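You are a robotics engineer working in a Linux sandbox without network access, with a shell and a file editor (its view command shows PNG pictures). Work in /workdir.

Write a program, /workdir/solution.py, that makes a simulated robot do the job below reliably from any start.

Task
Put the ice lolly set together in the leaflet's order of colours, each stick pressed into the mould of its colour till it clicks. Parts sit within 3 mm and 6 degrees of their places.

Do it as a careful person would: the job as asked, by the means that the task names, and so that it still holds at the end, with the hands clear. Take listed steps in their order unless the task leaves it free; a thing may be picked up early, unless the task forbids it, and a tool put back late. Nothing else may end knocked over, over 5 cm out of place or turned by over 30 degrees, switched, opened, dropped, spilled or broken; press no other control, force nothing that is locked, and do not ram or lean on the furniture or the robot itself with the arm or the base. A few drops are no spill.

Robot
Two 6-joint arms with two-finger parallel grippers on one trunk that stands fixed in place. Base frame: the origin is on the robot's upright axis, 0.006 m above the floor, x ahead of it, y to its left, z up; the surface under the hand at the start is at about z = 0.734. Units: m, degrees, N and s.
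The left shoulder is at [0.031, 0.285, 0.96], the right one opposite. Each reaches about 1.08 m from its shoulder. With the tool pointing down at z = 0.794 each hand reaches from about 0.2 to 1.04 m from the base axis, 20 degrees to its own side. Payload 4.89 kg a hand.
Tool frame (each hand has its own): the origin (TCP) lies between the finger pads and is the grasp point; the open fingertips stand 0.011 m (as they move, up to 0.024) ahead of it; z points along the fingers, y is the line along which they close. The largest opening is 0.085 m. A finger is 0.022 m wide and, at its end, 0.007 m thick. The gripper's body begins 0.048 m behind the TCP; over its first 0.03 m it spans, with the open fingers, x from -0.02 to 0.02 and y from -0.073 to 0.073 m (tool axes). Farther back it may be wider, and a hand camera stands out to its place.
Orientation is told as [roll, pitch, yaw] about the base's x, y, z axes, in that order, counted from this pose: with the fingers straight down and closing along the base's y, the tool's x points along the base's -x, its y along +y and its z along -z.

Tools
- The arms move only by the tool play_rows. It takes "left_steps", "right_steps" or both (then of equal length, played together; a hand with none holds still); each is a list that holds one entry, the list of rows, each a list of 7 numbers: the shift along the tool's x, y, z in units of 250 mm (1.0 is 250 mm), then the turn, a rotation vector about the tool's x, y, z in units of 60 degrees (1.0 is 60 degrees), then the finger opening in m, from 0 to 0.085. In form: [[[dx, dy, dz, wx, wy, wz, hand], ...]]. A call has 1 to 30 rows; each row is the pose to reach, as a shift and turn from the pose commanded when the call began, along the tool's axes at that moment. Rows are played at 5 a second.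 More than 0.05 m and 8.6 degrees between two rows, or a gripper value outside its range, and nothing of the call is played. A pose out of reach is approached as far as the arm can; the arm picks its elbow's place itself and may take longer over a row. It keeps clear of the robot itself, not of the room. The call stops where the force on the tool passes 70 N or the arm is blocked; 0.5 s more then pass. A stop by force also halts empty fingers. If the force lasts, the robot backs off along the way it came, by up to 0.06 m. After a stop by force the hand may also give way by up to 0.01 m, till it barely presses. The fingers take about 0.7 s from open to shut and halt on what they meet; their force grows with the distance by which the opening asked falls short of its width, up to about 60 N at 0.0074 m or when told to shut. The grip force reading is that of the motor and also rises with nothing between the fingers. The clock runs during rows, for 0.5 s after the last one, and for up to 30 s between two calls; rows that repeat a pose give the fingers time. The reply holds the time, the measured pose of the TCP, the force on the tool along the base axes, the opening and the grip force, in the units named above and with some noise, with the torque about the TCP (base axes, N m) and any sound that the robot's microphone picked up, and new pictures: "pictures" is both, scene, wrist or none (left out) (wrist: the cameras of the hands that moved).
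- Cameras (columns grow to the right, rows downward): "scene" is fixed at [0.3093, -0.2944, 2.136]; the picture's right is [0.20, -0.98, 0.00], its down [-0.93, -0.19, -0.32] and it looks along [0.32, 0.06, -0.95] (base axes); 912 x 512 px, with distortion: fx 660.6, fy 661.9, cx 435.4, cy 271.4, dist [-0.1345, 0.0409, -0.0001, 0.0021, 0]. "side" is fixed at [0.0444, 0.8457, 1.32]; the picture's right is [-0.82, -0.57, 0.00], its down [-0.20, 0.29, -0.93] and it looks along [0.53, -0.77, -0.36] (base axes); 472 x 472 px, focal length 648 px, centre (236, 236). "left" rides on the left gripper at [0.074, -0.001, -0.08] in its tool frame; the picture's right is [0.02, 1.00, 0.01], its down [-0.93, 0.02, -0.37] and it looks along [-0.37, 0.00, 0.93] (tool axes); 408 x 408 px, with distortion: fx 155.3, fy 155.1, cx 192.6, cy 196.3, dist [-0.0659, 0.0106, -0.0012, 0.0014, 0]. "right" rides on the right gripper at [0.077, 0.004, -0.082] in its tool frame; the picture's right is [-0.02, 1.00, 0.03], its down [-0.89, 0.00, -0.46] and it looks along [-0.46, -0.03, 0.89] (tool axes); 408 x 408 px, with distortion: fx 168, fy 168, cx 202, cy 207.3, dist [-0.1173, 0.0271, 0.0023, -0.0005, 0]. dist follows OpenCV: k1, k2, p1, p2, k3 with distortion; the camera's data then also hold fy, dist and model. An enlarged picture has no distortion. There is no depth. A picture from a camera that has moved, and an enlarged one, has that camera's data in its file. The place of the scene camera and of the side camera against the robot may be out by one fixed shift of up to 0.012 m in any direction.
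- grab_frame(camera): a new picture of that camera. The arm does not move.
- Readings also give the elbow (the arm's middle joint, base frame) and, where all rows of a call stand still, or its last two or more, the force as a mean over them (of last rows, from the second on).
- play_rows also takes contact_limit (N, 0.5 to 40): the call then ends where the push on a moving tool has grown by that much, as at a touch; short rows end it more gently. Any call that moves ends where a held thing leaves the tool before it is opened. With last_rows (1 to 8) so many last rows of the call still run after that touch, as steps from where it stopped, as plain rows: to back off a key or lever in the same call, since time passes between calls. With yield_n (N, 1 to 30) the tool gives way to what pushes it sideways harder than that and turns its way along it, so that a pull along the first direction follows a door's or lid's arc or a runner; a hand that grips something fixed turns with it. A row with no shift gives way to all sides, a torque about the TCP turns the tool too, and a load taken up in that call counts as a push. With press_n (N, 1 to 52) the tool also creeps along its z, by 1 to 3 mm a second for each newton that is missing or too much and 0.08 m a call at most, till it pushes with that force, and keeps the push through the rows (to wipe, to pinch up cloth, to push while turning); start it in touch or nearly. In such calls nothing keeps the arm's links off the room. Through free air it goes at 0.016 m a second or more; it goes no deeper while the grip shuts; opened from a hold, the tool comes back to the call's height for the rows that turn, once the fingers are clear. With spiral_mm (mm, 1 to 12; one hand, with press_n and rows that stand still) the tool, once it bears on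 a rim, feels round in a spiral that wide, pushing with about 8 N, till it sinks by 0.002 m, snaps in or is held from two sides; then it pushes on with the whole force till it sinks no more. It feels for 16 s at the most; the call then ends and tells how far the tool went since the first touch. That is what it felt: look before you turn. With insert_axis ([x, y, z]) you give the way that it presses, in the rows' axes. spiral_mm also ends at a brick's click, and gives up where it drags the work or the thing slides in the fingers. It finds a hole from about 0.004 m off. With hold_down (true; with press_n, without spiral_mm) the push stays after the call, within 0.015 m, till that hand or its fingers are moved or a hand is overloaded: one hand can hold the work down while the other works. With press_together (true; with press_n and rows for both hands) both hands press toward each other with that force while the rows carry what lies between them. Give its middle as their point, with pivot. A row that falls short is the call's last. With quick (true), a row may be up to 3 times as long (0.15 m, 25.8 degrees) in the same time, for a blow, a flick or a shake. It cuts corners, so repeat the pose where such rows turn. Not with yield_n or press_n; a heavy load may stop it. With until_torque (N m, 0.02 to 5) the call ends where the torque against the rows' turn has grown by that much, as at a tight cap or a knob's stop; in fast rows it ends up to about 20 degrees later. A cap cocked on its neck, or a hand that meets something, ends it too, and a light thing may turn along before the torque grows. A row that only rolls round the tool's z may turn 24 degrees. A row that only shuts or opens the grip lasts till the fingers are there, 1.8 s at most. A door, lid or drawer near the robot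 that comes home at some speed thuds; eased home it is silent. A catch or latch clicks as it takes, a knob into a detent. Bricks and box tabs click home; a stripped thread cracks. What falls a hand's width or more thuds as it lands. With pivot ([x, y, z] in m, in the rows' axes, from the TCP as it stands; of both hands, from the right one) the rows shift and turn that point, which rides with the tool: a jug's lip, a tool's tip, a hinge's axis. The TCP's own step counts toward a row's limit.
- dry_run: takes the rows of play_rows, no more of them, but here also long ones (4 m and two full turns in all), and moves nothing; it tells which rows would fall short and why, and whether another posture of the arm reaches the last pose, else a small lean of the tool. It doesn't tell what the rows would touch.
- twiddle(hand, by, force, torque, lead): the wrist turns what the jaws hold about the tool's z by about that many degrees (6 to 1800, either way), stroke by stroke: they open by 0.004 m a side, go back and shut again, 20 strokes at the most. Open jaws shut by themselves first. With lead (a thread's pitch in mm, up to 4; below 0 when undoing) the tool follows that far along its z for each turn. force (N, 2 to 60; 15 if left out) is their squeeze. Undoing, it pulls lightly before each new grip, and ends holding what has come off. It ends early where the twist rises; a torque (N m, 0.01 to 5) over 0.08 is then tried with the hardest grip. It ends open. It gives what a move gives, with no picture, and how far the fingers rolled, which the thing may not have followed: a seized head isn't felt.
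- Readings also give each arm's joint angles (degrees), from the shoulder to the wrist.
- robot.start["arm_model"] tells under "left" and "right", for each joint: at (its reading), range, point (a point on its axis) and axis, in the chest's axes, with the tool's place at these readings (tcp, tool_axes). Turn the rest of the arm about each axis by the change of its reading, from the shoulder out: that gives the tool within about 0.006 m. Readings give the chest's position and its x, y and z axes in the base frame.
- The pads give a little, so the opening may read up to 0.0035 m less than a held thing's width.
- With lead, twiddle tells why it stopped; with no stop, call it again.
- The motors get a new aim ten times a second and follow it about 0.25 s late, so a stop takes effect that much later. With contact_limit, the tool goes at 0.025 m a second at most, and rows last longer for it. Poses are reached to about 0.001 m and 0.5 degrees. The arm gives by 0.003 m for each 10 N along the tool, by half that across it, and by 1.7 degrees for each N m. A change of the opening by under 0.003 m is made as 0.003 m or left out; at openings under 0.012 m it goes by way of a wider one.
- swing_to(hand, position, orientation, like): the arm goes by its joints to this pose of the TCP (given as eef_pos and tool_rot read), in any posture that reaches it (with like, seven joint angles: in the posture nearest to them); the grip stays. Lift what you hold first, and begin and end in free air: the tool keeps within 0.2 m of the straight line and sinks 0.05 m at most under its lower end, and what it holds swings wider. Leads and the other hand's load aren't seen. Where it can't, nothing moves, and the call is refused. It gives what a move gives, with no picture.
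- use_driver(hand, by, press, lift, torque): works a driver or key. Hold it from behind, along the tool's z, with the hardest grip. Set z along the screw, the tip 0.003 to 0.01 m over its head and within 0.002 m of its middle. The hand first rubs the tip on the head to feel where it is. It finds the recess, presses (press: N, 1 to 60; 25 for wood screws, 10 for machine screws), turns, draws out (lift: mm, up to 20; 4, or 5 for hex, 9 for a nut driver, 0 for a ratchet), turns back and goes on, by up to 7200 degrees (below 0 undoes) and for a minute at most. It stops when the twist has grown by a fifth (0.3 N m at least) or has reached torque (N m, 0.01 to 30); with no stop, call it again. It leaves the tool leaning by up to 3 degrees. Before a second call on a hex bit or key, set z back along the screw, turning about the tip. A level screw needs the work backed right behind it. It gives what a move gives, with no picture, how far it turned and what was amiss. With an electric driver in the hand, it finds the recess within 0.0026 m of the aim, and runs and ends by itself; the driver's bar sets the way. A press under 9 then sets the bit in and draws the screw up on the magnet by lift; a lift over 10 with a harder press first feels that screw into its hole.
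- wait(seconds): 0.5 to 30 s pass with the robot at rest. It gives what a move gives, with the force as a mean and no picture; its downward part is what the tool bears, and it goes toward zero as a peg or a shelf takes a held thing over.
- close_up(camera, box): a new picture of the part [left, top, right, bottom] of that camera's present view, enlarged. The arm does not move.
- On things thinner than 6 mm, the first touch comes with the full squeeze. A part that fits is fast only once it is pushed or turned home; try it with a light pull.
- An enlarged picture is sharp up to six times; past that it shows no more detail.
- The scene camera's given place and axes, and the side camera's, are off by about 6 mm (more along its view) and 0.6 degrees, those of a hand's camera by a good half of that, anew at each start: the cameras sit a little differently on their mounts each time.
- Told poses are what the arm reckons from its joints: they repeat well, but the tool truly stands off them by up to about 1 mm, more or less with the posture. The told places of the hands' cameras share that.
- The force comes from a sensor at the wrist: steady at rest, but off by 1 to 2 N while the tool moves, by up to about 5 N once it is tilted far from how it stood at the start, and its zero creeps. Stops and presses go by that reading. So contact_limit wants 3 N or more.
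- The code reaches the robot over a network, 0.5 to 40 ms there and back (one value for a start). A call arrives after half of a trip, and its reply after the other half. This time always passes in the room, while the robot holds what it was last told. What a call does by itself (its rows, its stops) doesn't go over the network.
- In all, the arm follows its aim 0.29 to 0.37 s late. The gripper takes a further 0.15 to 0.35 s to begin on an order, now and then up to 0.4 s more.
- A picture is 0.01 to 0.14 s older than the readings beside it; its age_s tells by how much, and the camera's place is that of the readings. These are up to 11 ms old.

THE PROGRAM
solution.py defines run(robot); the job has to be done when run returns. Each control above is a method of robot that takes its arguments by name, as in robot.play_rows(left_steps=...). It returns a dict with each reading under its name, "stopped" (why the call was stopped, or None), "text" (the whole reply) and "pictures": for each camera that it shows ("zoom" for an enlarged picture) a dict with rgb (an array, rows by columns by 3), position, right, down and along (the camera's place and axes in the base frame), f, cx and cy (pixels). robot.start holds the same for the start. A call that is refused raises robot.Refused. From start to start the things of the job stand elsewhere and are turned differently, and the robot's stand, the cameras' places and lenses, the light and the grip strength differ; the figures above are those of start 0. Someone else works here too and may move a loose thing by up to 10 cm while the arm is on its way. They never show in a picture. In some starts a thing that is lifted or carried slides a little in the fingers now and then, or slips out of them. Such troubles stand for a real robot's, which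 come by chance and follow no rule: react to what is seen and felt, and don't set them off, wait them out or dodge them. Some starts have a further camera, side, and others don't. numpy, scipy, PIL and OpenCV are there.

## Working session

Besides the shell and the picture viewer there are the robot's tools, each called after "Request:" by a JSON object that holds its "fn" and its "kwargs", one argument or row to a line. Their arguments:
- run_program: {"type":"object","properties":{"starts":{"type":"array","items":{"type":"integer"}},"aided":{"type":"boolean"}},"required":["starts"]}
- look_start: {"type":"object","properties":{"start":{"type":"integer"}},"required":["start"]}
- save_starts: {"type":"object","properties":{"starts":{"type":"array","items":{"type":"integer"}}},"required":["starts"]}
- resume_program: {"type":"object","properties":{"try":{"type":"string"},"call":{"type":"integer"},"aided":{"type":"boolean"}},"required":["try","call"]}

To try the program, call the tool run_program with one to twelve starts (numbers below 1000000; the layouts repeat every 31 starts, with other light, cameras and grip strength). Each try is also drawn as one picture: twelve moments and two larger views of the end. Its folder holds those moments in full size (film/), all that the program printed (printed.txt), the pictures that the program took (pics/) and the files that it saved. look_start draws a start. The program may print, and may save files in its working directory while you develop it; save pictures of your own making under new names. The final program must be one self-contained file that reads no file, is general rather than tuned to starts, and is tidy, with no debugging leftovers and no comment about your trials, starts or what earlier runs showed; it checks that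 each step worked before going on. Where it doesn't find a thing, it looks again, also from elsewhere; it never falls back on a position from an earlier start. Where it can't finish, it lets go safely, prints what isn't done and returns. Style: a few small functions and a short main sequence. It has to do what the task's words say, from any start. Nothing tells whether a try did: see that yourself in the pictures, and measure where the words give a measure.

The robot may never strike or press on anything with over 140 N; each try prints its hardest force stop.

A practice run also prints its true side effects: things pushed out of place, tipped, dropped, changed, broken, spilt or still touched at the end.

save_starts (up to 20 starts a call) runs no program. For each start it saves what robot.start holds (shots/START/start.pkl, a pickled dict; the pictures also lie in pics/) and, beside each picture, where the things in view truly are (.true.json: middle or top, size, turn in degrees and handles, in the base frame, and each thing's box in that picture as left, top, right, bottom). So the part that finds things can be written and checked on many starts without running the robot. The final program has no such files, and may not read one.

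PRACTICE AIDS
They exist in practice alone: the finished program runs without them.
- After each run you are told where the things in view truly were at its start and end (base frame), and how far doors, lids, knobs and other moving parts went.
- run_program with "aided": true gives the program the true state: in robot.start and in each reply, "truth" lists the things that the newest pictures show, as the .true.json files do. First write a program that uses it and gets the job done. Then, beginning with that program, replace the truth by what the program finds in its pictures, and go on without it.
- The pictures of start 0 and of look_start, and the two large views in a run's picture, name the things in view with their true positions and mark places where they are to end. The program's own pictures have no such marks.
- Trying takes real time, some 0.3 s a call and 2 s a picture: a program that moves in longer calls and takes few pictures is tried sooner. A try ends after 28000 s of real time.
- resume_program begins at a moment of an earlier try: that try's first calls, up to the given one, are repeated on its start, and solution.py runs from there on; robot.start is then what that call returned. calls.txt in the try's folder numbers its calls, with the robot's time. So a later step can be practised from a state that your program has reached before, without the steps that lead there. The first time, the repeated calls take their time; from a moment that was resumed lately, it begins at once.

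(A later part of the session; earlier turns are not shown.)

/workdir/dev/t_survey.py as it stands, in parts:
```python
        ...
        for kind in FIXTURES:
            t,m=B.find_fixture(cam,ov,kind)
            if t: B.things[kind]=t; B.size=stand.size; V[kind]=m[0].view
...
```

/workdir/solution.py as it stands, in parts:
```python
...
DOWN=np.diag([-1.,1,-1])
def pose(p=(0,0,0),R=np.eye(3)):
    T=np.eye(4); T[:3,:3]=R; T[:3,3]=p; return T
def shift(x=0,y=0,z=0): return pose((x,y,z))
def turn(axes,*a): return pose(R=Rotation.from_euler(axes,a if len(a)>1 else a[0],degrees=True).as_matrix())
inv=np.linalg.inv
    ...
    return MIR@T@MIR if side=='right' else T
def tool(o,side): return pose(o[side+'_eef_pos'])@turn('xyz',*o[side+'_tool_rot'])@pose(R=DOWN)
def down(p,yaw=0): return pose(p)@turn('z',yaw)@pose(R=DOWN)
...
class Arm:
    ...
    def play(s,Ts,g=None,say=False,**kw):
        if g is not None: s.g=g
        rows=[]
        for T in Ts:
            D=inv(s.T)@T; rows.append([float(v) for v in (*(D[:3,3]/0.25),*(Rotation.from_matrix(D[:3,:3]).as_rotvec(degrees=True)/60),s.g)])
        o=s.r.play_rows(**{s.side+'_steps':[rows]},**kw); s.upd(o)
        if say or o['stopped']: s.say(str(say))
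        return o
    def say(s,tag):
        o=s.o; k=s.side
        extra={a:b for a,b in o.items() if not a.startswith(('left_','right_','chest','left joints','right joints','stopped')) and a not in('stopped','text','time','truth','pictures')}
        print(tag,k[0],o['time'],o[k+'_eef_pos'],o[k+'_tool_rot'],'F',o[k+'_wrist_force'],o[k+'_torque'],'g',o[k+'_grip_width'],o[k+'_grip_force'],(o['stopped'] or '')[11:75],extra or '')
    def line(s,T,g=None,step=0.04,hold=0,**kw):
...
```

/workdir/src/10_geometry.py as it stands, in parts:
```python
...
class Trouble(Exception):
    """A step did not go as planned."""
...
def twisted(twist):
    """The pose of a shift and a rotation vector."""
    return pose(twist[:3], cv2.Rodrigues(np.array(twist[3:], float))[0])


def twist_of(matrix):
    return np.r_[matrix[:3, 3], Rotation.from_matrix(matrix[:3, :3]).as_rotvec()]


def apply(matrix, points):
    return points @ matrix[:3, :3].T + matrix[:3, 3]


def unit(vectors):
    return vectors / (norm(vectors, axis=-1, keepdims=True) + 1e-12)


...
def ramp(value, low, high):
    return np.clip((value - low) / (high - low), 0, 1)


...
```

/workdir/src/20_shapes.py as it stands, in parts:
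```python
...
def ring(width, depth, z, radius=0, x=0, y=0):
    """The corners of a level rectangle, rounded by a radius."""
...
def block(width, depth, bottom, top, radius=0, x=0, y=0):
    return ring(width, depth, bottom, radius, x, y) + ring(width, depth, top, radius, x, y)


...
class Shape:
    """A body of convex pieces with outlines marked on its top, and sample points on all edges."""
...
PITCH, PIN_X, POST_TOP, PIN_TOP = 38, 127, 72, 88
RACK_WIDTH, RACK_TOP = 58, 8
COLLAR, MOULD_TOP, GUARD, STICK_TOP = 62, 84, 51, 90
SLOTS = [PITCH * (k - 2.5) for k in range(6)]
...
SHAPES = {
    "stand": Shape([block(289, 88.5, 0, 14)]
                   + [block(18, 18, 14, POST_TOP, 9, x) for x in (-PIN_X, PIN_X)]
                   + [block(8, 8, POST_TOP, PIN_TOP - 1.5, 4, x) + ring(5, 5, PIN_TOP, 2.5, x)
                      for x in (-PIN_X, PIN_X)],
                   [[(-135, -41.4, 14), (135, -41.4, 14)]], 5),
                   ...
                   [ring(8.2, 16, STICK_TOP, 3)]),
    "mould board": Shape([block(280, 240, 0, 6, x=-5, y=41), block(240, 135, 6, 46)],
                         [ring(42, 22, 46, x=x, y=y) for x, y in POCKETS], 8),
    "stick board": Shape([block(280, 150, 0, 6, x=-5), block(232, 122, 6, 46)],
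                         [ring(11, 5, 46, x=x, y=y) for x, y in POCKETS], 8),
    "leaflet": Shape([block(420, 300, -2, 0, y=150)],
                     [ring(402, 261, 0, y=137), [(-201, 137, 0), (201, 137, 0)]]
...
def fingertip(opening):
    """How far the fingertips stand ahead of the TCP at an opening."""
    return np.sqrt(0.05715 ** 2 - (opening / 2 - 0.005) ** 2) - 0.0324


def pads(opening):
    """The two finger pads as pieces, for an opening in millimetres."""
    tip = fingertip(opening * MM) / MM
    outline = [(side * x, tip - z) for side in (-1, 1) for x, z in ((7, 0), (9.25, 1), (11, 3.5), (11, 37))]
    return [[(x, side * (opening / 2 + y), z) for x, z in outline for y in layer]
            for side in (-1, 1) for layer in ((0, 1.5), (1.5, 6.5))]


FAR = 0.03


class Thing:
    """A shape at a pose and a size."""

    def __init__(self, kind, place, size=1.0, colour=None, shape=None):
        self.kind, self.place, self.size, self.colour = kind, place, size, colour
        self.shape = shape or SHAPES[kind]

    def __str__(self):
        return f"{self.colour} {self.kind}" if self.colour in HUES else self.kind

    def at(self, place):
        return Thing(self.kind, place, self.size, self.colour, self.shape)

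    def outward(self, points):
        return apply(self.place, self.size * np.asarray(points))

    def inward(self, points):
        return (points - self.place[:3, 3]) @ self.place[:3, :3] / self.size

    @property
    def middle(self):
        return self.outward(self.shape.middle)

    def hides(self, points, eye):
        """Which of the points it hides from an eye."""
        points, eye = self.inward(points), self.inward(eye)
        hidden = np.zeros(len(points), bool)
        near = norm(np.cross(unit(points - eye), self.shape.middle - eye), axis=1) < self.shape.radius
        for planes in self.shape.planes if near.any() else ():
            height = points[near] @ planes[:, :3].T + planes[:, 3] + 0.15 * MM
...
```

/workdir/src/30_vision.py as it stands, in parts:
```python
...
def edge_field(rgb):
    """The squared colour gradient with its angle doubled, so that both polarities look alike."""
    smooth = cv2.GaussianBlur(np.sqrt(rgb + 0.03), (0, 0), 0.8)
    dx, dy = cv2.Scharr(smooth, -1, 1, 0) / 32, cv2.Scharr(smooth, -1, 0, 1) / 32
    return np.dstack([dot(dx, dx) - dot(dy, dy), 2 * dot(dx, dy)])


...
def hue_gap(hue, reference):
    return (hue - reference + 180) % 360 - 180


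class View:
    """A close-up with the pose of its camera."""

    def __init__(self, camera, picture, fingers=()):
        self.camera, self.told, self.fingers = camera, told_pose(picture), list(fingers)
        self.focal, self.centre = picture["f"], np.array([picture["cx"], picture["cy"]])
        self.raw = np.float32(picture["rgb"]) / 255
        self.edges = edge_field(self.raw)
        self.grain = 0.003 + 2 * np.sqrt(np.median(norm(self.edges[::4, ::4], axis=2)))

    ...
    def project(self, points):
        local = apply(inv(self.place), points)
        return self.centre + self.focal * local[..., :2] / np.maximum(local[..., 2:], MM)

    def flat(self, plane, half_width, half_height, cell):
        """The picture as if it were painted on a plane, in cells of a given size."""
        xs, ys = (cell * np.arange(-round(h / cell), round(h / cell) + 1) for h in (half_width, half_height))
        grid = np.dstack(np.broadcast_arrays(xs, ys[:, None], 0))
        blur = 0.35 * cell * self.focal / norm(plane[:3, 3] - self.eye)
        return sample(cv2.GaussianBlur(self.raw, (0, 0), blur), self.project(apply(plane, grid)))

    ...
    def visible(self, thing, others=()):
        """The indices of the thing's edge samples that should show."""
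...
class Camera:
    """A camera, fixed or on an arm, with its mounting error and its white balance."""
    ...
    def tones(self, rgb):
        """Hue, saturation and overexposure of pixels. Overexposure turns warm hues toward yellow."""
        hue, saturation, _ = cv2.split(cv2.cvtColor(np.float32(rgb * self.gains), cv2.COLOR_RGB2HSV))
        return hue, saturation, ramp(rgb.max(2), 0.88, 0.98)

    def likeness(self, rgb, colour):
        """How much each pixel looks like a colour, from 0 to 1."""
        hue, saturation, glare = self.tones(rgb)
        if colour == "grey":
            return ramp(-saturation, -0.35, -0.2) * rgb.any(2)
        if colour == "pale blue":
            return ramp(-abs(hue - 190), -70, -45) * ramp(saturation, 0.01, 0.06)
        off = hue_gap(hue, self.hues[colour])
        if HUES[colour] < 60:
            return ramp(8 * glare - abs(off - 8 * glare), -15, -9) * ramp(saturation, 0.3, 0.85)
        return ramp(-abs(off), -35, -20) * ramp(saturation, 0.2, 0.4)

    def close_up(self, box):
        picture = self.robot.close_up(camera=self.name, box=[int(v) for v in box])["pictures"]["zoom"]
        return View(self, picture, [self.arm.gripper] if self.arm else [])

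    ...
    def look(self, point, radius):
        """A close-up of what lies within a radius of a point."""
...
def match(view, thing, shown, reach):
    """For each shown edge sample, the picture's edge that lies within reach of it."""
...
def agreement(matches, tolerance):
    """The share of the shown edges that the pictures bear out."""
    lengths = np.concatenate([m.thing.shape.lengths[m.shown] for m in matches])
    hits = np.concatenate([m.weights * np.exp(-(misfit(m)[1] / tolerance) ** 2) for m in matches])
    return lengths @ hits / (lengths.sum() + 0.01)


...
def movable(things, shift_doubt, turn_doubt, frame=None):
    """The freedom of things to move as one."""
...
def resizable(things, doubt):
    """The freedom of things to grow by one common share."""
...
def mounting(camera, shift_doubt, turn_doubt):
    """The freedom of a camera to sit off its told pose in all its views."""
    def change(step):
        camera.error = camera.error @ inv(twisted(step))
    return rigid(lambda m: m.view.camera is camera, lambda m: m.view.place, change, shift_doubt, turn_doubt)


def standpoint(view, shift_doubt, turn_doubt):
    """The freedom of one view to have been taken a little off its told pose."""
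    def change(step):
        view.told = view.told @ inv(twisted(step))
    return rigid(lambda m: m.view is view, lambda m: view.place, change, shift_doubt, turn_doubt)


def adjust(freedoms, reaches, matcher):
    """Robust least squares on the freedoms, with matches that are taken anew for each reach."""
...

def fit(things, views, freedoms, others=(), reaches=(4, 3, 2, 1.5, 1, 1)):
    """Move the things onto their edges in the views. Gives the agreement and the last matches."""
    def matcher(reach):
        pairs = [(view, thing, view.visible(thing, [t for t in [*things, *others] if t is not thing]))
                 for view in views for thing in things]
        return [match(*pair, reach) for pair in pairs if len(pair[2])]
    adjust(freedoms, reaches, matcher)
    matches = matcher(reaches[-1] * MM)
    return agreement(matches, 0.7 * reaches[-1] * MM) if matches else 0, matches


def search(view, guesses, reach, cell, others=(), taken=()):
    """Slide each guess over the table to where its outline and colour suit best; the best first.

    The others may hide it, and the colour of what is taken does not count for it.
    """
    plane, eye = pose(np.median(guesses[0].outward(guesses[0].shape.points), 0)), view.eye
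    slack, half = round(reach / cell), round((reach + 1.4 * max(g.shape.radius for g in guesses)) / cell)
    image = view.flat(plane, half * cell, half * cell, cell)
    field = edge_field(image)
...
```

View /workdir/v/a.jpg

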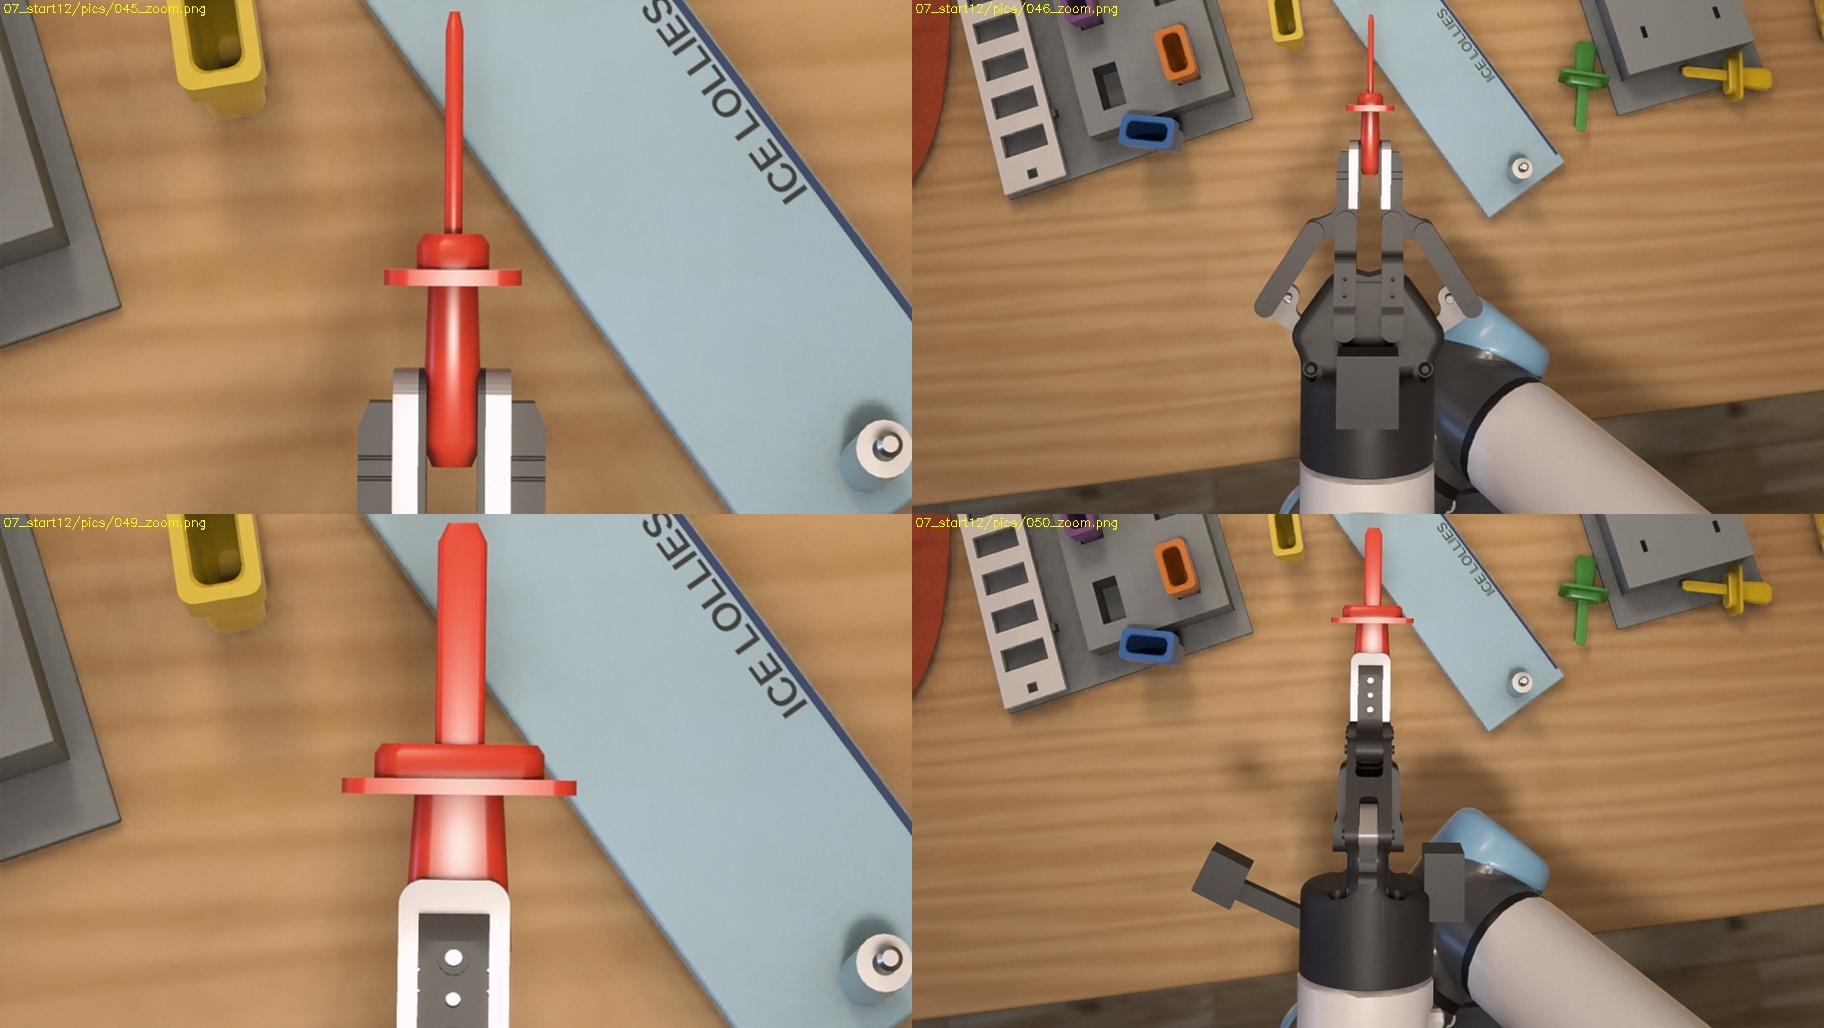

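```bash
cd /workdir && python3 - <<'E'
p='src/20_shapes.py'; s=open(p).read()
a=s.index('def pads(')
s=s[:a]+'''def pads(opening):
    """The two finger pads, each in two layers, for an opening in millimetres."""
    tip = fingertip(opening * MM) / MM
    outline = [(side * x, tip - z) for side in (-1, 1) for x, z in ((7, 0), (9.25, 1), (11, 3.5), (11, 37))]
    return [[(x, side * (opening / 2 + y), z) for x, z in outline for y in layer]
            for side in (-1, 1) for layer in ((0, 1.5), (1.5, 6.5))]


@lru_cache(None)
def gripper_shape(opening):
    """The whole hand with its camera, for an opening in millimetres."""
    tip, face = fingertip(opening * MM) / MM, opening / 2
    pieces = [ring(30, 30, -49) + block(40, 86, -102, -80), block(80, 80, -250, -100, 40),
              block(24, 35, -130, -84, x=-44), block(45, 40, -128, -80, x=85)]
    pad = [(x, face + y, tip - z) for x, z in ((8, 0), (11, 3), (11, 37)) for y in (0, 6.7)]
    back = [(7, face + y, tip - z) for y, z in ((6, 6.5), (11, 6.5), (13.6, 11), (13.6, 42), (6, 42))]
    links = [(13, face + 1, tip - 40), (13, face + 14, tip - 40), (13, face + 33, tip - 46),
             (19.5, face + 1, tip - 62), (19.5, 6, -88), (19.5, 20, -88), (8, 68, tip - 94)]
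    pieces += [[(sx * x, sy * y, z) for x, y, z in piece for sx in (-1, 1)]
               for piece in (pad, back, links) for sy in (-1, 1)]
    return Shape(pieces, spacing=5)


class Thing:
    """A shape at a pose and a size."""

    def __init__(self, kind, place, size=1.0, colour=None, shape=None):
        self.kind, self.place, self.size, self.colour = kind, place, size, colour
        self.shape = shape or SHAPES[kind]

    def __str__(self):
        return f"{self.colour} {self.kind}" if self.colour in HUES else self.kind

    def at(self, place):
        return Thing(self.kind, place, self.size, self.colour, self.shape)

    def outward(self, points):
        return apply(self.place, self.size * np.asarray(points))

    def inward(self, points):
        return (points - self.place[:3, 3]) @ self.place[:3, :3] / self.size

    @property
    def middle(self):
        return self.outward(self.shape.middle)

    @property
    def points(self):
        return self.outward(self.shape.points)

    def hides(self, points, eye):
        """Which of the points it hides from an eye."""
        points, eye = self.inward(points), self.inward(eye)
        hidden = np.zeros(len(points), bool)
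        toward = self.shape.middle - eye
        near = toward @ toward - (unit(points - eye) @ toward) ** 2 < self.shape.radius ** 2
        for planes in self.shape.planes if near.any() else ():
            height = points[near] @ planes[:, :3].T + planes[:, 3] + 0.15 * MM
            slope = (eye - points[near]) @ planes[:, :3].T + 1e-12
            enter = np.where(slope < 0, -height / slope, 0).max(1)
            leave = np.where(slope > 0, -height / slope, 1).min(1)
            hidden[near] |= enter < leave
        return hidden

    def gap(self, points, enough=0.01):
        """How near the points come to it, if nearer than enough; below zero inside."""
        local, shape, least = self.inward(points), self.shape, enough / self.size
        local = local[norm(local - shape.middle, axis=1) < shape.radius + least]
        for planes, low, high in zip(shape.planes, shape.lows, shape.highs) if len(local) else ():
            near = local[((local > low - max(least, 0)) & (local < high + max(least, 0))).all(1)]
            least = (near @ planes[:, :3].T + planes[:, 3]).max(1).min(initial=least)
        return least * self.size


def gripper(place, opening):
    return Thing("gripper", place, shape=gripper_shape(round(opening / MM)))


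def clearance(thing, others, enough):
    """The least gap between a thing and the others, if less than enough."""
    points, middle = thing.points, thing.middle
    for other in others:
        if norm(other.middle - middle) < 1.1 * (thing.shape.radius + other.shape.radius) + enough:
            gap = other.gap(points, enough + 0.01)
            if gap < enough + 0.009:
                enough = min(gap, thing.gap(other.points, enough))
    return enough


'''
s=s.replace('''    "leaflet": Shape(''','''    "table": Shape([block(3000, 3000, -500, 0)], spacing=3000),
    "leaflet": Shape(''')
s=s.replace("RACK_WIDTH, RACK_TOP = 58, 8\n","RACK_WIDTH, RACK_TOP = 58, 8\n")
open(p,'w').write(s)

p='src/30_vision.py'; s=open(p).read()
s=s.replace('''        picture = self.robot.close_up(camera=self.name, box=[int(v) for v in box])["pictures"]["zoom"]
        return View(self, picture, [self.arm.gripper] if self.arm else [])''','''        picture = self.robot.close_up(camera=self.name, box=[int(v) for v in box])["pictures"]["zoom"]
        return View(self, picture, [gripper(self.arm.place, self.arm.width, False)] if self.arm else [])''')
open(p,'w').write(s)
p='src/20_shapes.py'; s=open(p).read()
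s=s.replace('''def gripper_shape(opening):
    """The whole hand with its camera, for''','''def gripper_shape(opening, with_camera):
    """The whole hand, for''').replace('''block(24, 35, -130, -84, x=-44), block(45, 40, -128, -80, x=85)]''','''block(24, 35, -130, -84, x=-44)] + [block(45, 40, -128, -80, x=85)] * with_camera''')
s=s.replace('''def gripper(place, opening):
    return Thing("gripper", place, shape=gripper_shape(round(opening / MM)))''','''def gripper(place, opening, with_camera=True):
    return Thing("gripper", place, shape=gripper_shape(round(opening / MM), with_camera))''')
open(p,'w').write(s)
E
cat > src/40_bench.py <<'E'
# ---------------------------------------------------------------- finding things on the table

FIXTURES = {"rack": "grey", "mould board": "grey", "leaflet": "grey", "stand": "pale blue", "stick board": "grey"}

# The tilts and rolls in which parts come to rest.
RESTS = {"mould": [(0, 0), (86, 0), (86, 90)],
         "stick": [(0, 0), (104, 0), (75, 0), (112, 90), (65, 90), (100, 45), (100, -45)]}


def resting(kind, colour, size, spot):
    """A part in all its ways of resting on a spot."""
    guesses = []
    for tilt, roll in RESTS[kind]:
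        part = Thing(kind, turn("y", tilt) @ turn("z", roll), size, colour)
        grounded = shift(*-part.middle[:2], -part.points[:, 2].min()) @ part.place
        guesses += [part.at(pose(spot) @ turn("z", yaw) @ grounded) for yaw in range(0, 360 if tilt else 180, 10)]
    return guesses


def spun(thing, yaw):
    return thing.at(pose(thing.middle) @ turn("z", yaw) @ pose(-thing.middle) @ thing.place)


def best_of(results):
    return max(results, key=lambda result: result[0], default=(0, None))


def upright(thing):
    return thing.place[2, 2] > 0.97


def along_ray(view, point, height):
    """The point at a height that a view shows in the same place as the given one."""
    return view.eye + (point - view.eye) * (height - view.eye[2]) / (point[2] - view.eye[2])


def colour_gaps(view, part, others):
    """How far the colour that a part shows is from each of the six; under 1 it may be the same."""
    rgb = view.colours(part.outward(part.shape.inner[view.visible(part, others)]))
    hue, saturation, glare = view.camera.tones(rgb)
    weights = (1.1 - glare) * (saturation * rgb.max(2)) ** 2 + 1e-9
    mean = np.average(np.exp(1j * np.radians(hue - 8 * glare)), weights=weights)
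    pale = abs(mean) < 0.6 or np.median(saturation) < 0.2
    return {colour: abs(hue_gap(np.angle(mean, deg=True), reference)) / (20 if HUES[colour] < 60 else 40) + pale
            for colour, reference in view.camera.hues.items()}


def refine(part, view, others):
    """The best fit of a part from its pose, from that tilted and from its mirror image, with its score."""
    axes, ray = part.place[:3, :3], unit(part.middle - view.eye)
    starts = [axes]
    if not upright(part):
        starts += [axes @ turn(axis, angle)[:3, :3] for axis in "xyz" for angle in (-12, 12)]
        starts += [(np.eye(3) - 2 * np.outer(ray, ray)) @ axes * (-1, 1, 1)]
    results = []
    for start in starts:
        trial = part.at(pose(part.middle, start) @ pose(-part.size * part.shape.middle))
        freedom = movable([trial], 4, (3, 3, 8) if upright(part) else 15)
        results.append((fit([trial], view, [freedom], others, (4, 3, 2, 2, 1.5, 1.5, 1, 1))[0], trial))
    return best_of(results)


def settle(view, guess, others, reach, size_doubt=0):
    """Fit a large thing to a close-up from a rough guess. Gives the score, the thing and its matches."""
    nearby = search(view, [spun(guess, yaw) for yaw in range(-4, 5)], reach, 2 * MM, others)
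    thing = best_of(nearby)[1] or guess.at(guess.place)
    freedoms = [movable([thing], (20, 20, 4 * (thing.kind == "rack")), 4 if thing.kind == "leaflet" else (0, 0, 4)),
                movable([thing], 0, 2 * (thing.kind == "rack")), resizable([thing], size_doubt)]
    score, matches = fit([thing], view, freedoms, others, (7, 5, 4, 3, 2, 1.5, 1.5))
    return score, thing, matches


def balance(view, board):
    """Set the white balance of a view's camera from the grey top of a board."""
    top = MM * np.array([(x, y, 46) for x in range(-110, 111, 10) for y in (-55, 0, 55)])
    grey = np.median(view.colours(board.outward(top))[0], 0) + 1e-3
    view.camera.gains = grey.mean() / grey


def facing(view, stand):
    """The stand, turned so that the side with the dark stripe and lettering is its front."""
    lettering = MM * np.array([(x, y, 14) for x in range(-42, 43) for y in (-43, -38, -36, -34)])
    return max([stand, spun(stand, 180)], key=lambda turned: view.colours(turned.outward(lettering)).mean(2).std())


def read_order(camera, leaflet):
    """The colours, with their hues, from left to right in the leaflet's view from above; or None."""
    cell = 0.5 * MM
    panel = leaflet.place @ shift(0.151 * leaflet.size, 0.063 * leaflet.size)
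    image = camera.look(panel[:3, 3], 0.08).flat(panel, 0.06 * leaflet.size, 0.02, cell * leaflet.size)
    hue, saturation, _ = camera.tones(cv2.blur(image, (10, 20)))
    columns = np.arange(30, 90)[:, None] + round(12 * MM / cell) * np.arange(6)
    vivid = saturation[:, columns].mean(2)
    row, first = np.unravel_index(vivid.argmax(), vivid.shape)
    hue, saturation = hue[row, columns[first]], saturation[row, columns[first]]
    off = abs(hue_gap(hue[:, None], np.array(list(HUES.values()))))
    patches, colours = linear_sum_assignment(off ** 2)
    if off[patches, colours].max() < 35 and saturation.min() > 0.2:
        return {list(HUES)[k]: shade for k, shade in zip(colours, hue)}
    return None


class Bench:
    """Where the things on the table were last seen, and which of them are put together."""

    def __init__(self, level):
        self.level, self.size, self.size_doubt = level, None, 0.03
        self.things, self.built, self.order = {}, [], None

    def besides(self, *things):
        return [thing for thing in self.things.values() if thing not in things]

    def obstacles(self, *but):
        return self.besides(*but) + [Thing("table", shift(z=self.level))]

    def assembly(self):
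        return [self.things["stand"], *self.built]

    def seat(self, part):
        """The pose in which a part belongs."""
        if part.kind == "rack":
            bearer, x, z = "stand", 0, POST_TOP
        elif part.kind == "mould":
            bearer, x, z = "rack", SLOTS[list(self.order).index(part.colour)], RACK_TOP - COLLAR
        else:
            bearer, x, z = f"{part.colour} mould", 0, MOULD_TOP - GUARD
        return self.things[bearer].place @ pose(np.array([x, 0, z]) * MM * self.size)

    def centre_of(self, view):
        return along_ray(view, view.eye + view.place[:3, 2], self.level)

    def find_fixture(self, overview, kind):
        """Search a whole picture for a large thing. Gives it with its matches in a close-up, or None."""
        spot = pose(self.centre_of(overview)) @ shift(z=0.02 * (kind == "rack"))
        if kind == "leaflet":
            guesses = [Thing(kind, spot @ shift(0.15) @ turn("z", yaw) @ turn("x", 60), 1, FIXTURES[kind])
                       for yaw in range(-126, -53, 3)]
        else:
            guesses = [Thing(kind, spot @ turn("z", yaw), size, FIXTURES[kind])
                       for yaw in range(0, 360 if "board" in kind else 180, 4)
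                       for size in ([self.size] if self.size else np.arange(0.91, 1.11, 0.03))]
        others = self.besides(self.things.get(kind), *self.built * (kind == "stand"))
        for _, guess in search(overview, guesses, 0.55, 5 * MM, taken=others)[:10:2]:
            view = overview.camera.look(guess.middle, guess.shape.radius + 0.02)
            score, thing, matches = best_of(settle(view, spun(guess, flip), others, 0.03, self.size_doubt)
                                            for flip in ([0, 180] if kind == "stick board" else [0]))
            if score > 0.45:
                return facing(view, thing) if kind == "stand" else thing, matches
        return None

    def spots(self, overview, colours):
        """Places where something of a part's size and of one of the colours may be, the likeliest first."""
        cell, centre = 4 * MM, self.centre_of(overview) + (0, 0, 0.03)
        image = overview.flat(pose(centre), 0.6, 0.8, cell)
        busy = ramp(cv2.GaussianBlur(np.sqrt(norm(edge_field(image), axis=2)), (0, 0), 4), 0.01, 0.035)
        disc = cv2.getStructuringElement(cv2.MORPH_ELLIPSE, (19, 19))
        peaks = []
        for colour in colours:
            alike = cv2.GaussianBlur(overview.camera.likeness(image, colour), (0, 0), 1.5)
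            table = np.percentile(alike[125:275, 75:200], 70)
            alike = cv2.morphologyEx(ramp(alike, table, 1.01), cv2.MORPH_TOPHAT, disc) * busy
            while alike.max() > 0.05:
                row, column = np.unravel_index(alike.argmax(), alike.shape)
                peaks.append((alike.max(), centre + (column * cell - 0.6, row * cell - 0.8, 0), colour))
                cv2.circle(alike, (int(column), int(row)), 10, 0, -1)
        return [peak[1:] for peak in sorted(peaks, key=lambda peak: -peak[0]) if 0.25 < peak[1][0] < 1.22]

    def recognise(self, view, spot, kind, colour, others):
        """The best fit of a part near a spot, on the table or on what stands there, with its score."""
        tops = [(thing, thing.points[:, 2].max()) for thing in others]
        levels = [top for thing, top in tops if thing.gap(along_ray(view, spot, top)[None]) < 3 * MM]
        guesses = []
        for level in [self.level + 3 * MM] + levels:
            ground = along_ray(view, spot, level + 0.03) - (0, 0, 0.03)
            guesses += search(view, resting(kind, colour, self.size, ground), 0.05, 1.5 * MM, others)[:10]
        results = []
        for _, part in sorted(guesses, key=lambda guess: -guess[0])[:10]:
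            score, _ = fit([part], view, [movable([part], (6, 6, 3), (3, 3, 8) if upright(part) else 12)], others)
            solid = part.points[part.shape.points[:, 2] >= 0.05 * upright(part)]
            if all(thing.gap(solid) > -8 * MM and norm(thing.middle - part.middle) > 0.012 for thing in others):
                results.append((score, part))
        score, part = best_of(results)
        return refine(part, view, others) if score > 0.4 else (0, None)

    def find_parts(self, overview):
        """Search a whole picture for the parts that are not known."""
        wanted = {kind: [colour for colour in HUES if f"{colour} {kind}" not in self.things] for kind in RESTS}
        found, others, looks = {kind: [] for kind in RESTS}, self.besides(), 0
        for spot, colour in self.spots(overview, sorted({*wanted["mould"], *wanted["stick"]})):
            if looks > 30 or all(sum(f[0] > 0.7 for f in found[kind]) >= len(wanted[kind]) for kind in RESTS):
                break
            around = along_ray(overview, spot, self.level) + 8 * MM * np.array(ring(2, 2, 0))
            if not any(t.hides(around, overview.eye).any() for t in others if t.kind in (*RESTS, "leaflet")):
                view, looks = overview.camera.look(spot, 0.09), looks + 1
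                score, part = best_of(self.recognise(view, spot, kind, colour, others) for kind in RESTS)
                if score > 0.55:
                    gaps = colour_gaps(view, part, others)
                    if any(gaps[colour] < 1 for colour in wanted[part.kind]):
                        found[part.kind].append((score, part, gaps))
                        others.append(part)
        for kind in RESTS:
            self.name_parts(found[kind], wanted[kind])

    def name_parts(self, found, colours):
        """Share out the colours among the parts found."""
        costs = [[min(gaps[colour], 2) ** 2 - 5 * score for colour in colours] for score, _, gaps in found]
        for row, column in zip(*linear_sum_assignment(np.reshape(costs, (len(found), len(colours))))):
            _, part, gaps = found[row]
            if gaps[colours[column]] < 1:
                part.colour = colours[column]
                self.things[str(part)] = part

    def move_stand(self, place):
        """The stand is seen at a new pose, and with it all that is built on it."""
        motion = place @ inv(self.things["stand"].place)
        for thing in self.assembly():
            thing.place = motion @ thing.place

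    def follow_stand(self, view, reach=0.015):
        """Update the pose of the assembly from a view; False if it is not near where it was."""
        stand, others = self.things["stand"], self.besides(*self.assembly())
        trials = [thing.at(thing.place) for thing in self.assembly()]
        lead = trials[min(1, len(self.built))]
        _, rough = best_of(search(view, [spun(lead, yaw) for yaw in (0, -2, 2)], reach, 1.5 * MM,
                                  others + trials[2:]))
        results = []
        for motion in [np.eye(4)] + ([rough.place @ inv(lead.place)] if rough else []):
            moved = [trial.at(motion @ trial.place) for trial in trials]
            score, _ = fit(moved, view, [movable(moved, (5, 5, 1), (0, 0, 3))], others, (3, 2, 2, 1.5, 1.5, 1.2))
            results.append((score, moved[0]))
        score, stand = best_of(results)
        if score > 0.45:
            self.move_stand(stand.place)
        return score > 0.45

    def follow(self, camera, thing):
        """Update the pose of a loose thing from a close-up; False if it is not near where it was."""
        view, others = camera.look(thing.middle, thing.shape.radius + 0.02), self.besides(thing)
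        if thing.kind == "stand":
            return self.follow_stand(view)
        if thing.kind in FIXTURES:
            score, found, _ = settle(view, thing, others, 0.02)
        else:
            rough = search(view, [spun(thing, yaw) for yaw in (0, -8, 8)], 0.015, MM, others)[:1]
            score, found = best_of(refine(guess, view, others) for guess in [thing] + [r[1] for r in rough])
            score *= score > 0.55 and colour_gaps(view, found, others)[thing.colour] < 1.2
        if score > 0.45:
            thing.place = found.place
        return score > 0.45

    def missing(self):
        names = [*FIXTURES] + [f"{colour} {kind}" for kind in RESTS for colour in HUES]
        return [name for name in names if name not in self.things]


E
python3 - <<'E'
p='/workdir/src/30_vision.py'; s=open(p).read()
a=s.index('def fit(things'); b=s.index('def search')
s=s[:a]+'''def fit(things, view, freedoms, others, reaches=(4, 3, 2, 1.5, 1, 1)):
    """Move the things onto their edges in a view. Gives the agreement and the last matches."""
    def matcher(reach):
        shown = [view.visible(thing, [t for t in [*things, *others] if t is not thing]) for thing in things]
        return [match(view, thing, samples, reach) for thing, samples in zip(things, shown) if len(samples)]
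    adjust(freedoms, reaches, matcher)
    matches = matcher(reaches[-1] * MM)
    return agreement(matches, 0.7 * reaches[-1] * MM) if matches else 0, matches


'''+s[b:]
open(p,'w').write(s)
E
cat > src/50_arm.py <<'E'
# ---------------------------------------------------------------- arms

UPPER_ARM, FOREARM, WRIST_ASIDE, WRIST_AHEAD, HAND = 0.425, 0.392, 0.134, 0.1, 0.242
SHOULDER = np.array([0.06, 0.42, 0.96])
JOINT_LIMITS = np.array([[-100, 100], [-60, 110], [6, 158], [-40, 250], [15, 165], [-172, 172]])
MIRRORS = {"left": np.eye(4), "right": np.diag([1.0, -1, 1, 1])}
HOME = pose((0.33, 0.45, 1.03)) @ DOWN
WIDE_OPEN = 0.085


def joints_for(side, places):
    """The joint angles for tool poses, elbow up; not a number where they are out of reach."""
    places = MIRRORS[side] @ places @ MIRRORS[side]
    x, z = places[..., :3, 0], places[..., :3, 2]
    wrist = places[..., :3, 3] - HAND * z - SHOULDER
    with np.errstate(invalid="ignore"):
        pan = np.arctan2(wrist[..., 1], wrist[..., 0]) + np.arcsin(WRIST_ASIDE / norm(wrist[..., :2], axis=-1))
        out = np.stack([np.cos(pan), np.sin(pan), 0 * pan], -1)
        aside = np.cross((0, 0, 1), out)
        ahead = unit(np.cross(z, aside))
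        far, high = dot(wrist - WRIST_AHEAD * ahead, out), (wrist - WRIST_AHEAD * ahead)[..., 2]
        elbow = np.arccos((far ** 2 + high ** 2 - UPPER_ARM ** 2 - FOREARM ** 2) / (2 * UPPER_ARM * FOREARM))
        lift = np.arctan2(far, high) - np.arctan2(FOREARM * np.sin(elbow), UPPER_ARM + FOREARM * np.cos(elbow))
        bend = lift + elbow + np.arctan2(ahead[..., 2], dot(ahead, out))
        roll = np.arctan2(dot(np.cross(ahead, x), z), -dot(ahead, x))
        return np.degrees(np.stack([-pan, lift, elbow, bend, np.arccos(-dot(z, aside)), roll], -1))


def place_for(side, joints):
    pan, lift, elbow, bend, swing, roll = joints
    place = (pose(SHOULDER) @ turn("z", -pan) @ turn("y", lift) @ shift(z=UPPER_ARM) @ turn("y", elbow)
             @ shift(z=FOREARM) @ turn("y", -bend) @ shift(WRIST_AHEAD, -WRIST_ASIDE) @ turn("x", swing - 90)
             @ turn("z", roll) @ shift(z=-HAND) @ DOWN)
    return MIRRORS[side] @ place @ MIRRORS[side]


def strain(side, places):
    """A cost that grows near the joints' limits and is infinite beyond them."""
    joints = joints_for(side, places)
    room = np.minimum(joints - JOINT_LIMITS[:, 0], JOINT_LIMITS[:, 1] - joints)
    cost = dot((1 - ramp(room, 0, np.array([20, 20, 25, 30, 30, 15]))) ** 2, (1, 1, 3, 2, 2, 2))
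    return np.where((room > 0).all(-1), cost, np.inf)


def rows_between(start, goal, stride=0.045):
    twist = twist_of(inv(start) @ goal)
    return max(norm(twist[:3]) / stride, np.degrees(norm(twist[3:])) / 8)


def sweep(side, start, goal):
    """Tool poses along the straight way of the joints, each at most one row from the last."""
    ends = joints_for(side, np.array([start, goal]))
    for count in itertools.count(int(rows_between(start, goal)) + 1):
        places = [place_for(side, joints) for joints in np.linspace(*ends, count + 1)]
        if all(rows_between(a, b) <= 1 for a, b in zip(places, places[1:])):
            return places[1:]


class Arm:
    """One arm with its camera and what it holds."""

    def __init__(self, robot, side):
        self.robot, self.side, self.home = robot, side, MIRRORS[side] @ HOME @ MIRRORS[side]
        self.opening, self.part, self.grasp = WIDE_OPEN, None, None
        self.update(robot.start)
        self.camera = Camera(robot, side, self)

    def update(self, reply):
        roll, pitch, yaw = reply[f"{self.side}_tool_rot"]
        self.place = pose(reply[f"{self.side}_eef_pos"]) @ turn("z", yaw) @ turn("y", pitch) @ turn("x", roll)
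        self.width = reply[f"{self.side}_grip_width"]
        if self.part:
            self.part.place = self.place @ inv(self.grasp.hold)

    def play(self, places, **options):
        """Move through tool poses; a held part that is gone afterwards is trouble."""
        twists = [twist_of(inv(self.place) @ place) for place in places]
        rows = [np.r_[twist[:3] / 0.25, np.degrees(twist[3:]) / 60, self.opening].tolist() for twist in twists]
        try:
            reply = self.robot.play_rows(**{f"{self.side}_steps": [rows]}, **options)
        except self.robot.Refused as refusal:
            raise Trouble(f"a move was refused: {refusal}") from refusal
        self.update(reply)
        if self.part and self.width < min(self.grasp.width - 2.5 * MM, self.opening + 1.5 * MM):
            part, self.part = self.part, None
            raise Trouble(f"the {part} slipped out of the fingers")
        return reply

    def trace(self, places):
        """Move through any number of poses in free air, and come to rest."""
        places = places + places[-1:]
        for first in range(0, len(places), 21):
            chunk = places[first:first + 21]
            reply = self.play(chunk)
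            if rows_between(self.place, chunk[-1]) > 0.5:
                raise Trouble(f"the {self.side} arm stopped short: {reply['stopped']}")

    def line(self, goal, stride=0.03):
        """Tool poses along a straight line."""
        count, twist = int(rows_between(self.place, goal, stride)) + 1, twist_of(inv(self.place) @ goal)
        return [self.place @ twisted(twist * (k + 1) / count) for k in range(count)]

    def slide(self, goal, stride=0.03):
        self.trace(self.line(goal, stride))

    def feel(self, goal, limit):
        """Go slowly toward a pose; True if something was touched on the way."""
        return bool(self.play(self.line(goal, max(4 * MM, norm((goal - self.place)[:3, 3]) / 25)),
                              contact_limit=limit)["stopped"])

    def spread(self, opening):
        if opening != self.opening:
            self.opening = opening
            self.play([self.place])

    def close_on(self, part, grasp):
        self.spread(max(0, grasp.width - 8 * MM))
        if abs(self.width - grasp.width) > 2 * MM:
            width = self.width
            self.let_go()
            raise Trouble(f"the fingers shut to {width / MM:.1f} mm, not on the {part}")
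        self.part, self.grasp = part, grasp

    def let_go(self, room=5 * MM):
        """Open a little and back away along the fingers."""
        self.part = None
        self.spread(min(WIDE_OPEN, max(self.width + 2 * room, 0.014)))
        self.slide(self.place @ shift(z=-0.05), 0.02)

    def raised(self, place, height):
        """A pose like the given one but at a height, drawn in toward the shoulder as far as needed."""
        inward = unit((MIRRORS[self.side][:3, :3] @ SHOULDER - place[:3, 3]) * (1, 1, 0))
        for pull in np.arange(0, 0.3, 0.01):
            higher = pose(pull * inward + (0, 0, max(0, height - place[2, 3]))) @ place
            if joints_for(self.side, higher)[2] > 20:
                return higher
        return place

    def travel(self, goal, obstacles):
        """Go to a pose by the most direct way that keeps the hand and its load off the obstacles."""
        def room(place):
            load = [self.part.at(place @ inv(self.grasp.hold))] if self.part else []
            return min(clearance(thing, obstacles, 0.025) for thing in [gripper(place, opening)] + load)

        if rows_between(self.place, goal) < 0.06:
            return
        opening, obstacles = max(self.opening, self.width), [thing for thing in obstacles if thing is not self.part]
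        ends = [(self.place, room(self.place)), (goal, room(goal))]
        routes = [[]] + [[self.raised(end, height) for end, _ in ends] for height in (0.92, 1.0, 1.08)]
        routes += [[route[0], self.home, route[1]] for route in routes[2:]]
        best = (-np.inf, [])
        for route in routes:
            stops = [self.place, *route, goal]
            if np.isfinite(joints_for(self.side, np.array(stops))).all():
                places = [place for a, b in zip(stops, stops[1:]) if rows_between(a, b) > 0.01
                          for place in sweep(self.side, a, b)]
                spare = min(room(place) - min(0.024, *(gap - 2 * MM + 0.2 * norm((place - end)[:3, 3])
                                                       for end, gap in ends)) for place in places)
                best = best_of([best, (spare, places)])
                if spare >= 0:
                    break
        if best[0] < -0.012:
            raise Trouble(f"the {self.side} arm finds no clear way")
        self.trace(best[1])


E
cat > src/60_grasps.py <<'E'
# ---------------------------------------------------------------- choosing grasps

Grasp = namedtuple("Grasp", "top width cost hold")

# Where parts may be gripped: whether by the top end, the point (x, z), the turn of the closing line
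# from the part's y, the width there, how far the fingertips may go past the point, and a cost.
SITES = {
    "rack": [(True, (x, 4), 0, RACK_WIDTH, (9, 5), abs(x) / 25) for x in (0, -15, 15, -30, 30)]
            + [(True, (0, 4), 90, 17, (9, 6), 1)],
    "mould": [(True, (0, 73), 0, 47, (7, 3), 0), (True, (0, 73), 90, 27, (7, 3), 0.1),
              (False, (0, 32), 0, 40, (7, 4), 0), (False, (0, 32), 90, 20, (9, 4), 0),
              (False, (0, 44), 0, 40, (7, 4), 0.5), (False, (0, 44), 90, 20, (9, 4), 0.5)],
    "stick": [(True, (0, 76), 90, 11.5, (13, 8, 4), 0), (True, (0, 76), 0, 21, (13, 8, 4), 1),
              (False, (0, 24), 0, 10, (9, 5), 0), (False, (0, 24), 90, 3.6, (9, 5), 0.2),
              (False, (0, 14), 0, 10, (9, 5), 0.5), (False, (0, 30), 0, 10, (9, 5), 0.3),
              (False, (0, 48), 0, 47, (8, 4), 1.5), (False, (0, 48), 90, 27, (8, 4), 1.5)],
}
# How far above its seat a part hovers, and how far it is lifted to be clear of where it lay.
HOVER = {"rack": 0.03, "mould": 0.08, "stick": 0.065}
HAND_OVER_COST = 2


@lru_cache(None)
def grasps(kind, size):
    """All ways to hold a part; hold is the tool's pose in the part's frame."""
    result = []
    for top, (x, z), across, width, depths, cost in SITES[kind]:
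        width *= size * MM
        for flip, lean, depth in itertools.product((0, 180), range(-180, 180, 10), depths):
            if abs(lean) <= 130 if top else abs(lean) >= 60:
                hold = (shift(x * size * MM, 0, z * size * MM) @ turn("z", across + flip) @ turn("y", lean) @ DOWN
                        @ shift(z=depth * MM - fingertip(width)))
                crowding = 0 if top else max(0, 90 - abs(lean)) / 20
                result.append(Grasp(top, width, cost + crowding + (depths[0] - depth) / 10, hold))
    return result


def cheapest(options, surcharge):
    """The least cost and its item among (cost, item) options; surcharges are reckoned only as needed."""
    best = (np.inf, None)
    for cost, item in sorted(options, key=lambda option: option[0]):
        if cost >= best[0]:
            break
        best = min(best, (cost + surcharge(item), item), key=lambda option: option[0])
    return best


def finger_room(place, width, obstacles):
    """A cost for how tight it is round a hand at a pose, and how far each finger should stand off."""
    options = []
    for room in (6 * MM, 3 * MM, 1.5 * MM):
        closing = fingertip(width) - fingertip(width + 2 * room)
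        gap = clearance(gripper(place @ shift(z=max(closing, 0)), width + 2 * room), obstacles, 4 * MM)
        if gap > 0:
            gap = min(clearance(gripper(place @ shift(z=-back), width + 2 * room), obstacles, gap)
                      for back in (0.015, 0.035))
        options.append((4 * (1 - min(gap, room) / (4 * MM)) ** 2 if gap > 0.3 * MM else np.inf, -room))
        if not -5 * MM < gap < room / 2:
            break
    return min(options)[0], -min(options)[1]


def slant(places):
    """The angle of the tool against straight down."""
    return np.degrees(np.arccos(np.clip(-places[..., 2, 2], -1, 1)))


def seatings(bench, side, part, choices):
    """For each grasp and each way round, the cost of seating a part with it, obstacles aside."""
    options = []
    for seat in (bench.seat(part), bench.seat(part) @ turn("z", 180)):
        places = seat @ np.array([grasp.hold for grasp in choices])
        costs = (strain(side, places) + strain(side, shift(z=HOVER[part.kind]) @ places)) / 2
        costs += np.where(slant(places) < 52, (slant(places) / 25) ** 2, np.inf)
        options += [(cost + grasp.cost, (grasp, seat)) for cost, grasp in zip(costs, choices) if grasp.top]
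    return [option for option in options if option[0] < np.inf]


def seating_room(bench, part, grasp, seat):
    return finger_room(seat @ grasp.hold, grasp.width, bench.obstacles(part))


def best_seating(bench, side, part, choices):
    return cheapest(seatings(bench, side, part, choices), lambda item: seating_room(bench, part, *item)[0])


def plan_pick(bench, arms, part, shunned):
    """The arm and grasp that take a part up and, directly or by hand-overs, lead to its seat best."""
    choices, obstacles = grasps(part.kind, bench.size), bench.obstacles()
    places = part.place @ np.array([grasp.hold for grasp in choices])
    onward = {arm: best_seating(bench, arm.side, part, choices)[0] for arm in arms}
    options = []
    for arm, other in itertools.permutations(arms):
        costs = sum(strain(arm.side, p) for p in (places, places @ shift(z=-0.07), shift(z=0.07) @ places)) / 3
        costs += np.where(slant(places) < 65, (slant(places) / 35) ** 2, np.inf)
        costs += abs(joints_for(arm.side, places) - joints_for(arm.side, arm.place)).max(1) / 300
        for cost, grasp in zip(costs, choices):
            if cost < np.inf:
                cost += sum(2 for failed in shunned if rows_between(failed.hold, grasp.hold, 5 * MM) < 2)
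                options += [(cost + extra, (arm, grasp, seat))
                            for extra, (_, seat) in (seatings(bench, arm.side, part, [grasp]) if grasp.top else ())]
                if part.kind != "rack":
                    extra = 2 * HAND_OVER_COST + onward[arm] if grasp.top else HAND_OVER_COST + onward[other]
                    options.append((cost + grasp.cost + extra, (arm, grasp, None)))

    def surcharge(item):
        arm, grasp, seat = item
        cost = finger_room(part.place @ grasp.hold, grasp.width, obstacles)[0]
        if cost < np.inf:
            eye = (part.place @ grasp.hold @ shift(z=-0.07) @ arm.camera.mount)[:3, 3]
            cost += 2 * np.any([thing.hides(part.points[::20], eye) for thing in bench.besides(part)], 0).mean()
            cost += 0 if seat is None else seating_room(bench, part, grasp, seat)[0]
        return cost

    _, choice = cheapest(options, surcharge)
    if not choice:
        raise Trouble(f"no hand can get at the {part}")
    return choice[:2]


def plan_hand_over(bench, giver, taker):
    """The taker's grasp, and the pose in which the giver holds the part out to it."""
    part, held = giver.part, giver.grasp
    choices = [grasp for grasp in grasps(part.kind, bench.size)
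               if grasp.top != held.top and grasp.hold[:3, 2] @ held.hold[:3, 2] < 0.3]
    if held.top:
        options = [(grasp.cost + abs(grasp.hold[:3, 2] @ held.hold[:3, 2] + 0.3), (grasp, None)) for grasp in choices]
    else:
        options = seatings(bench, taker.side, part, choices)
    obstacles, best = [gripper(held.hold, held.width + 0.01), part.at(np.eye(4))], {}

    def surcharge(item):
        grasp, seat = item
        cost = finger_room(grasp.hold, grasp.width, obstacles)[0]
        if cost < np.inf:
            best[id(item)] = meeting(bench, giver, taker, grasp, seat)
            cost += best[id(item)][0] + (0 if seat is None else seating_room(bench, part, grasp, seat)[0])
        return cost

    _, choice = cheapest(options, surcharge)
    if not choice:
        raise Trouble(f"the {part} can't be passed to the other hand")
    return choice[0], best[id(choice)][1]


@lru_cache(None)
def attitudes():
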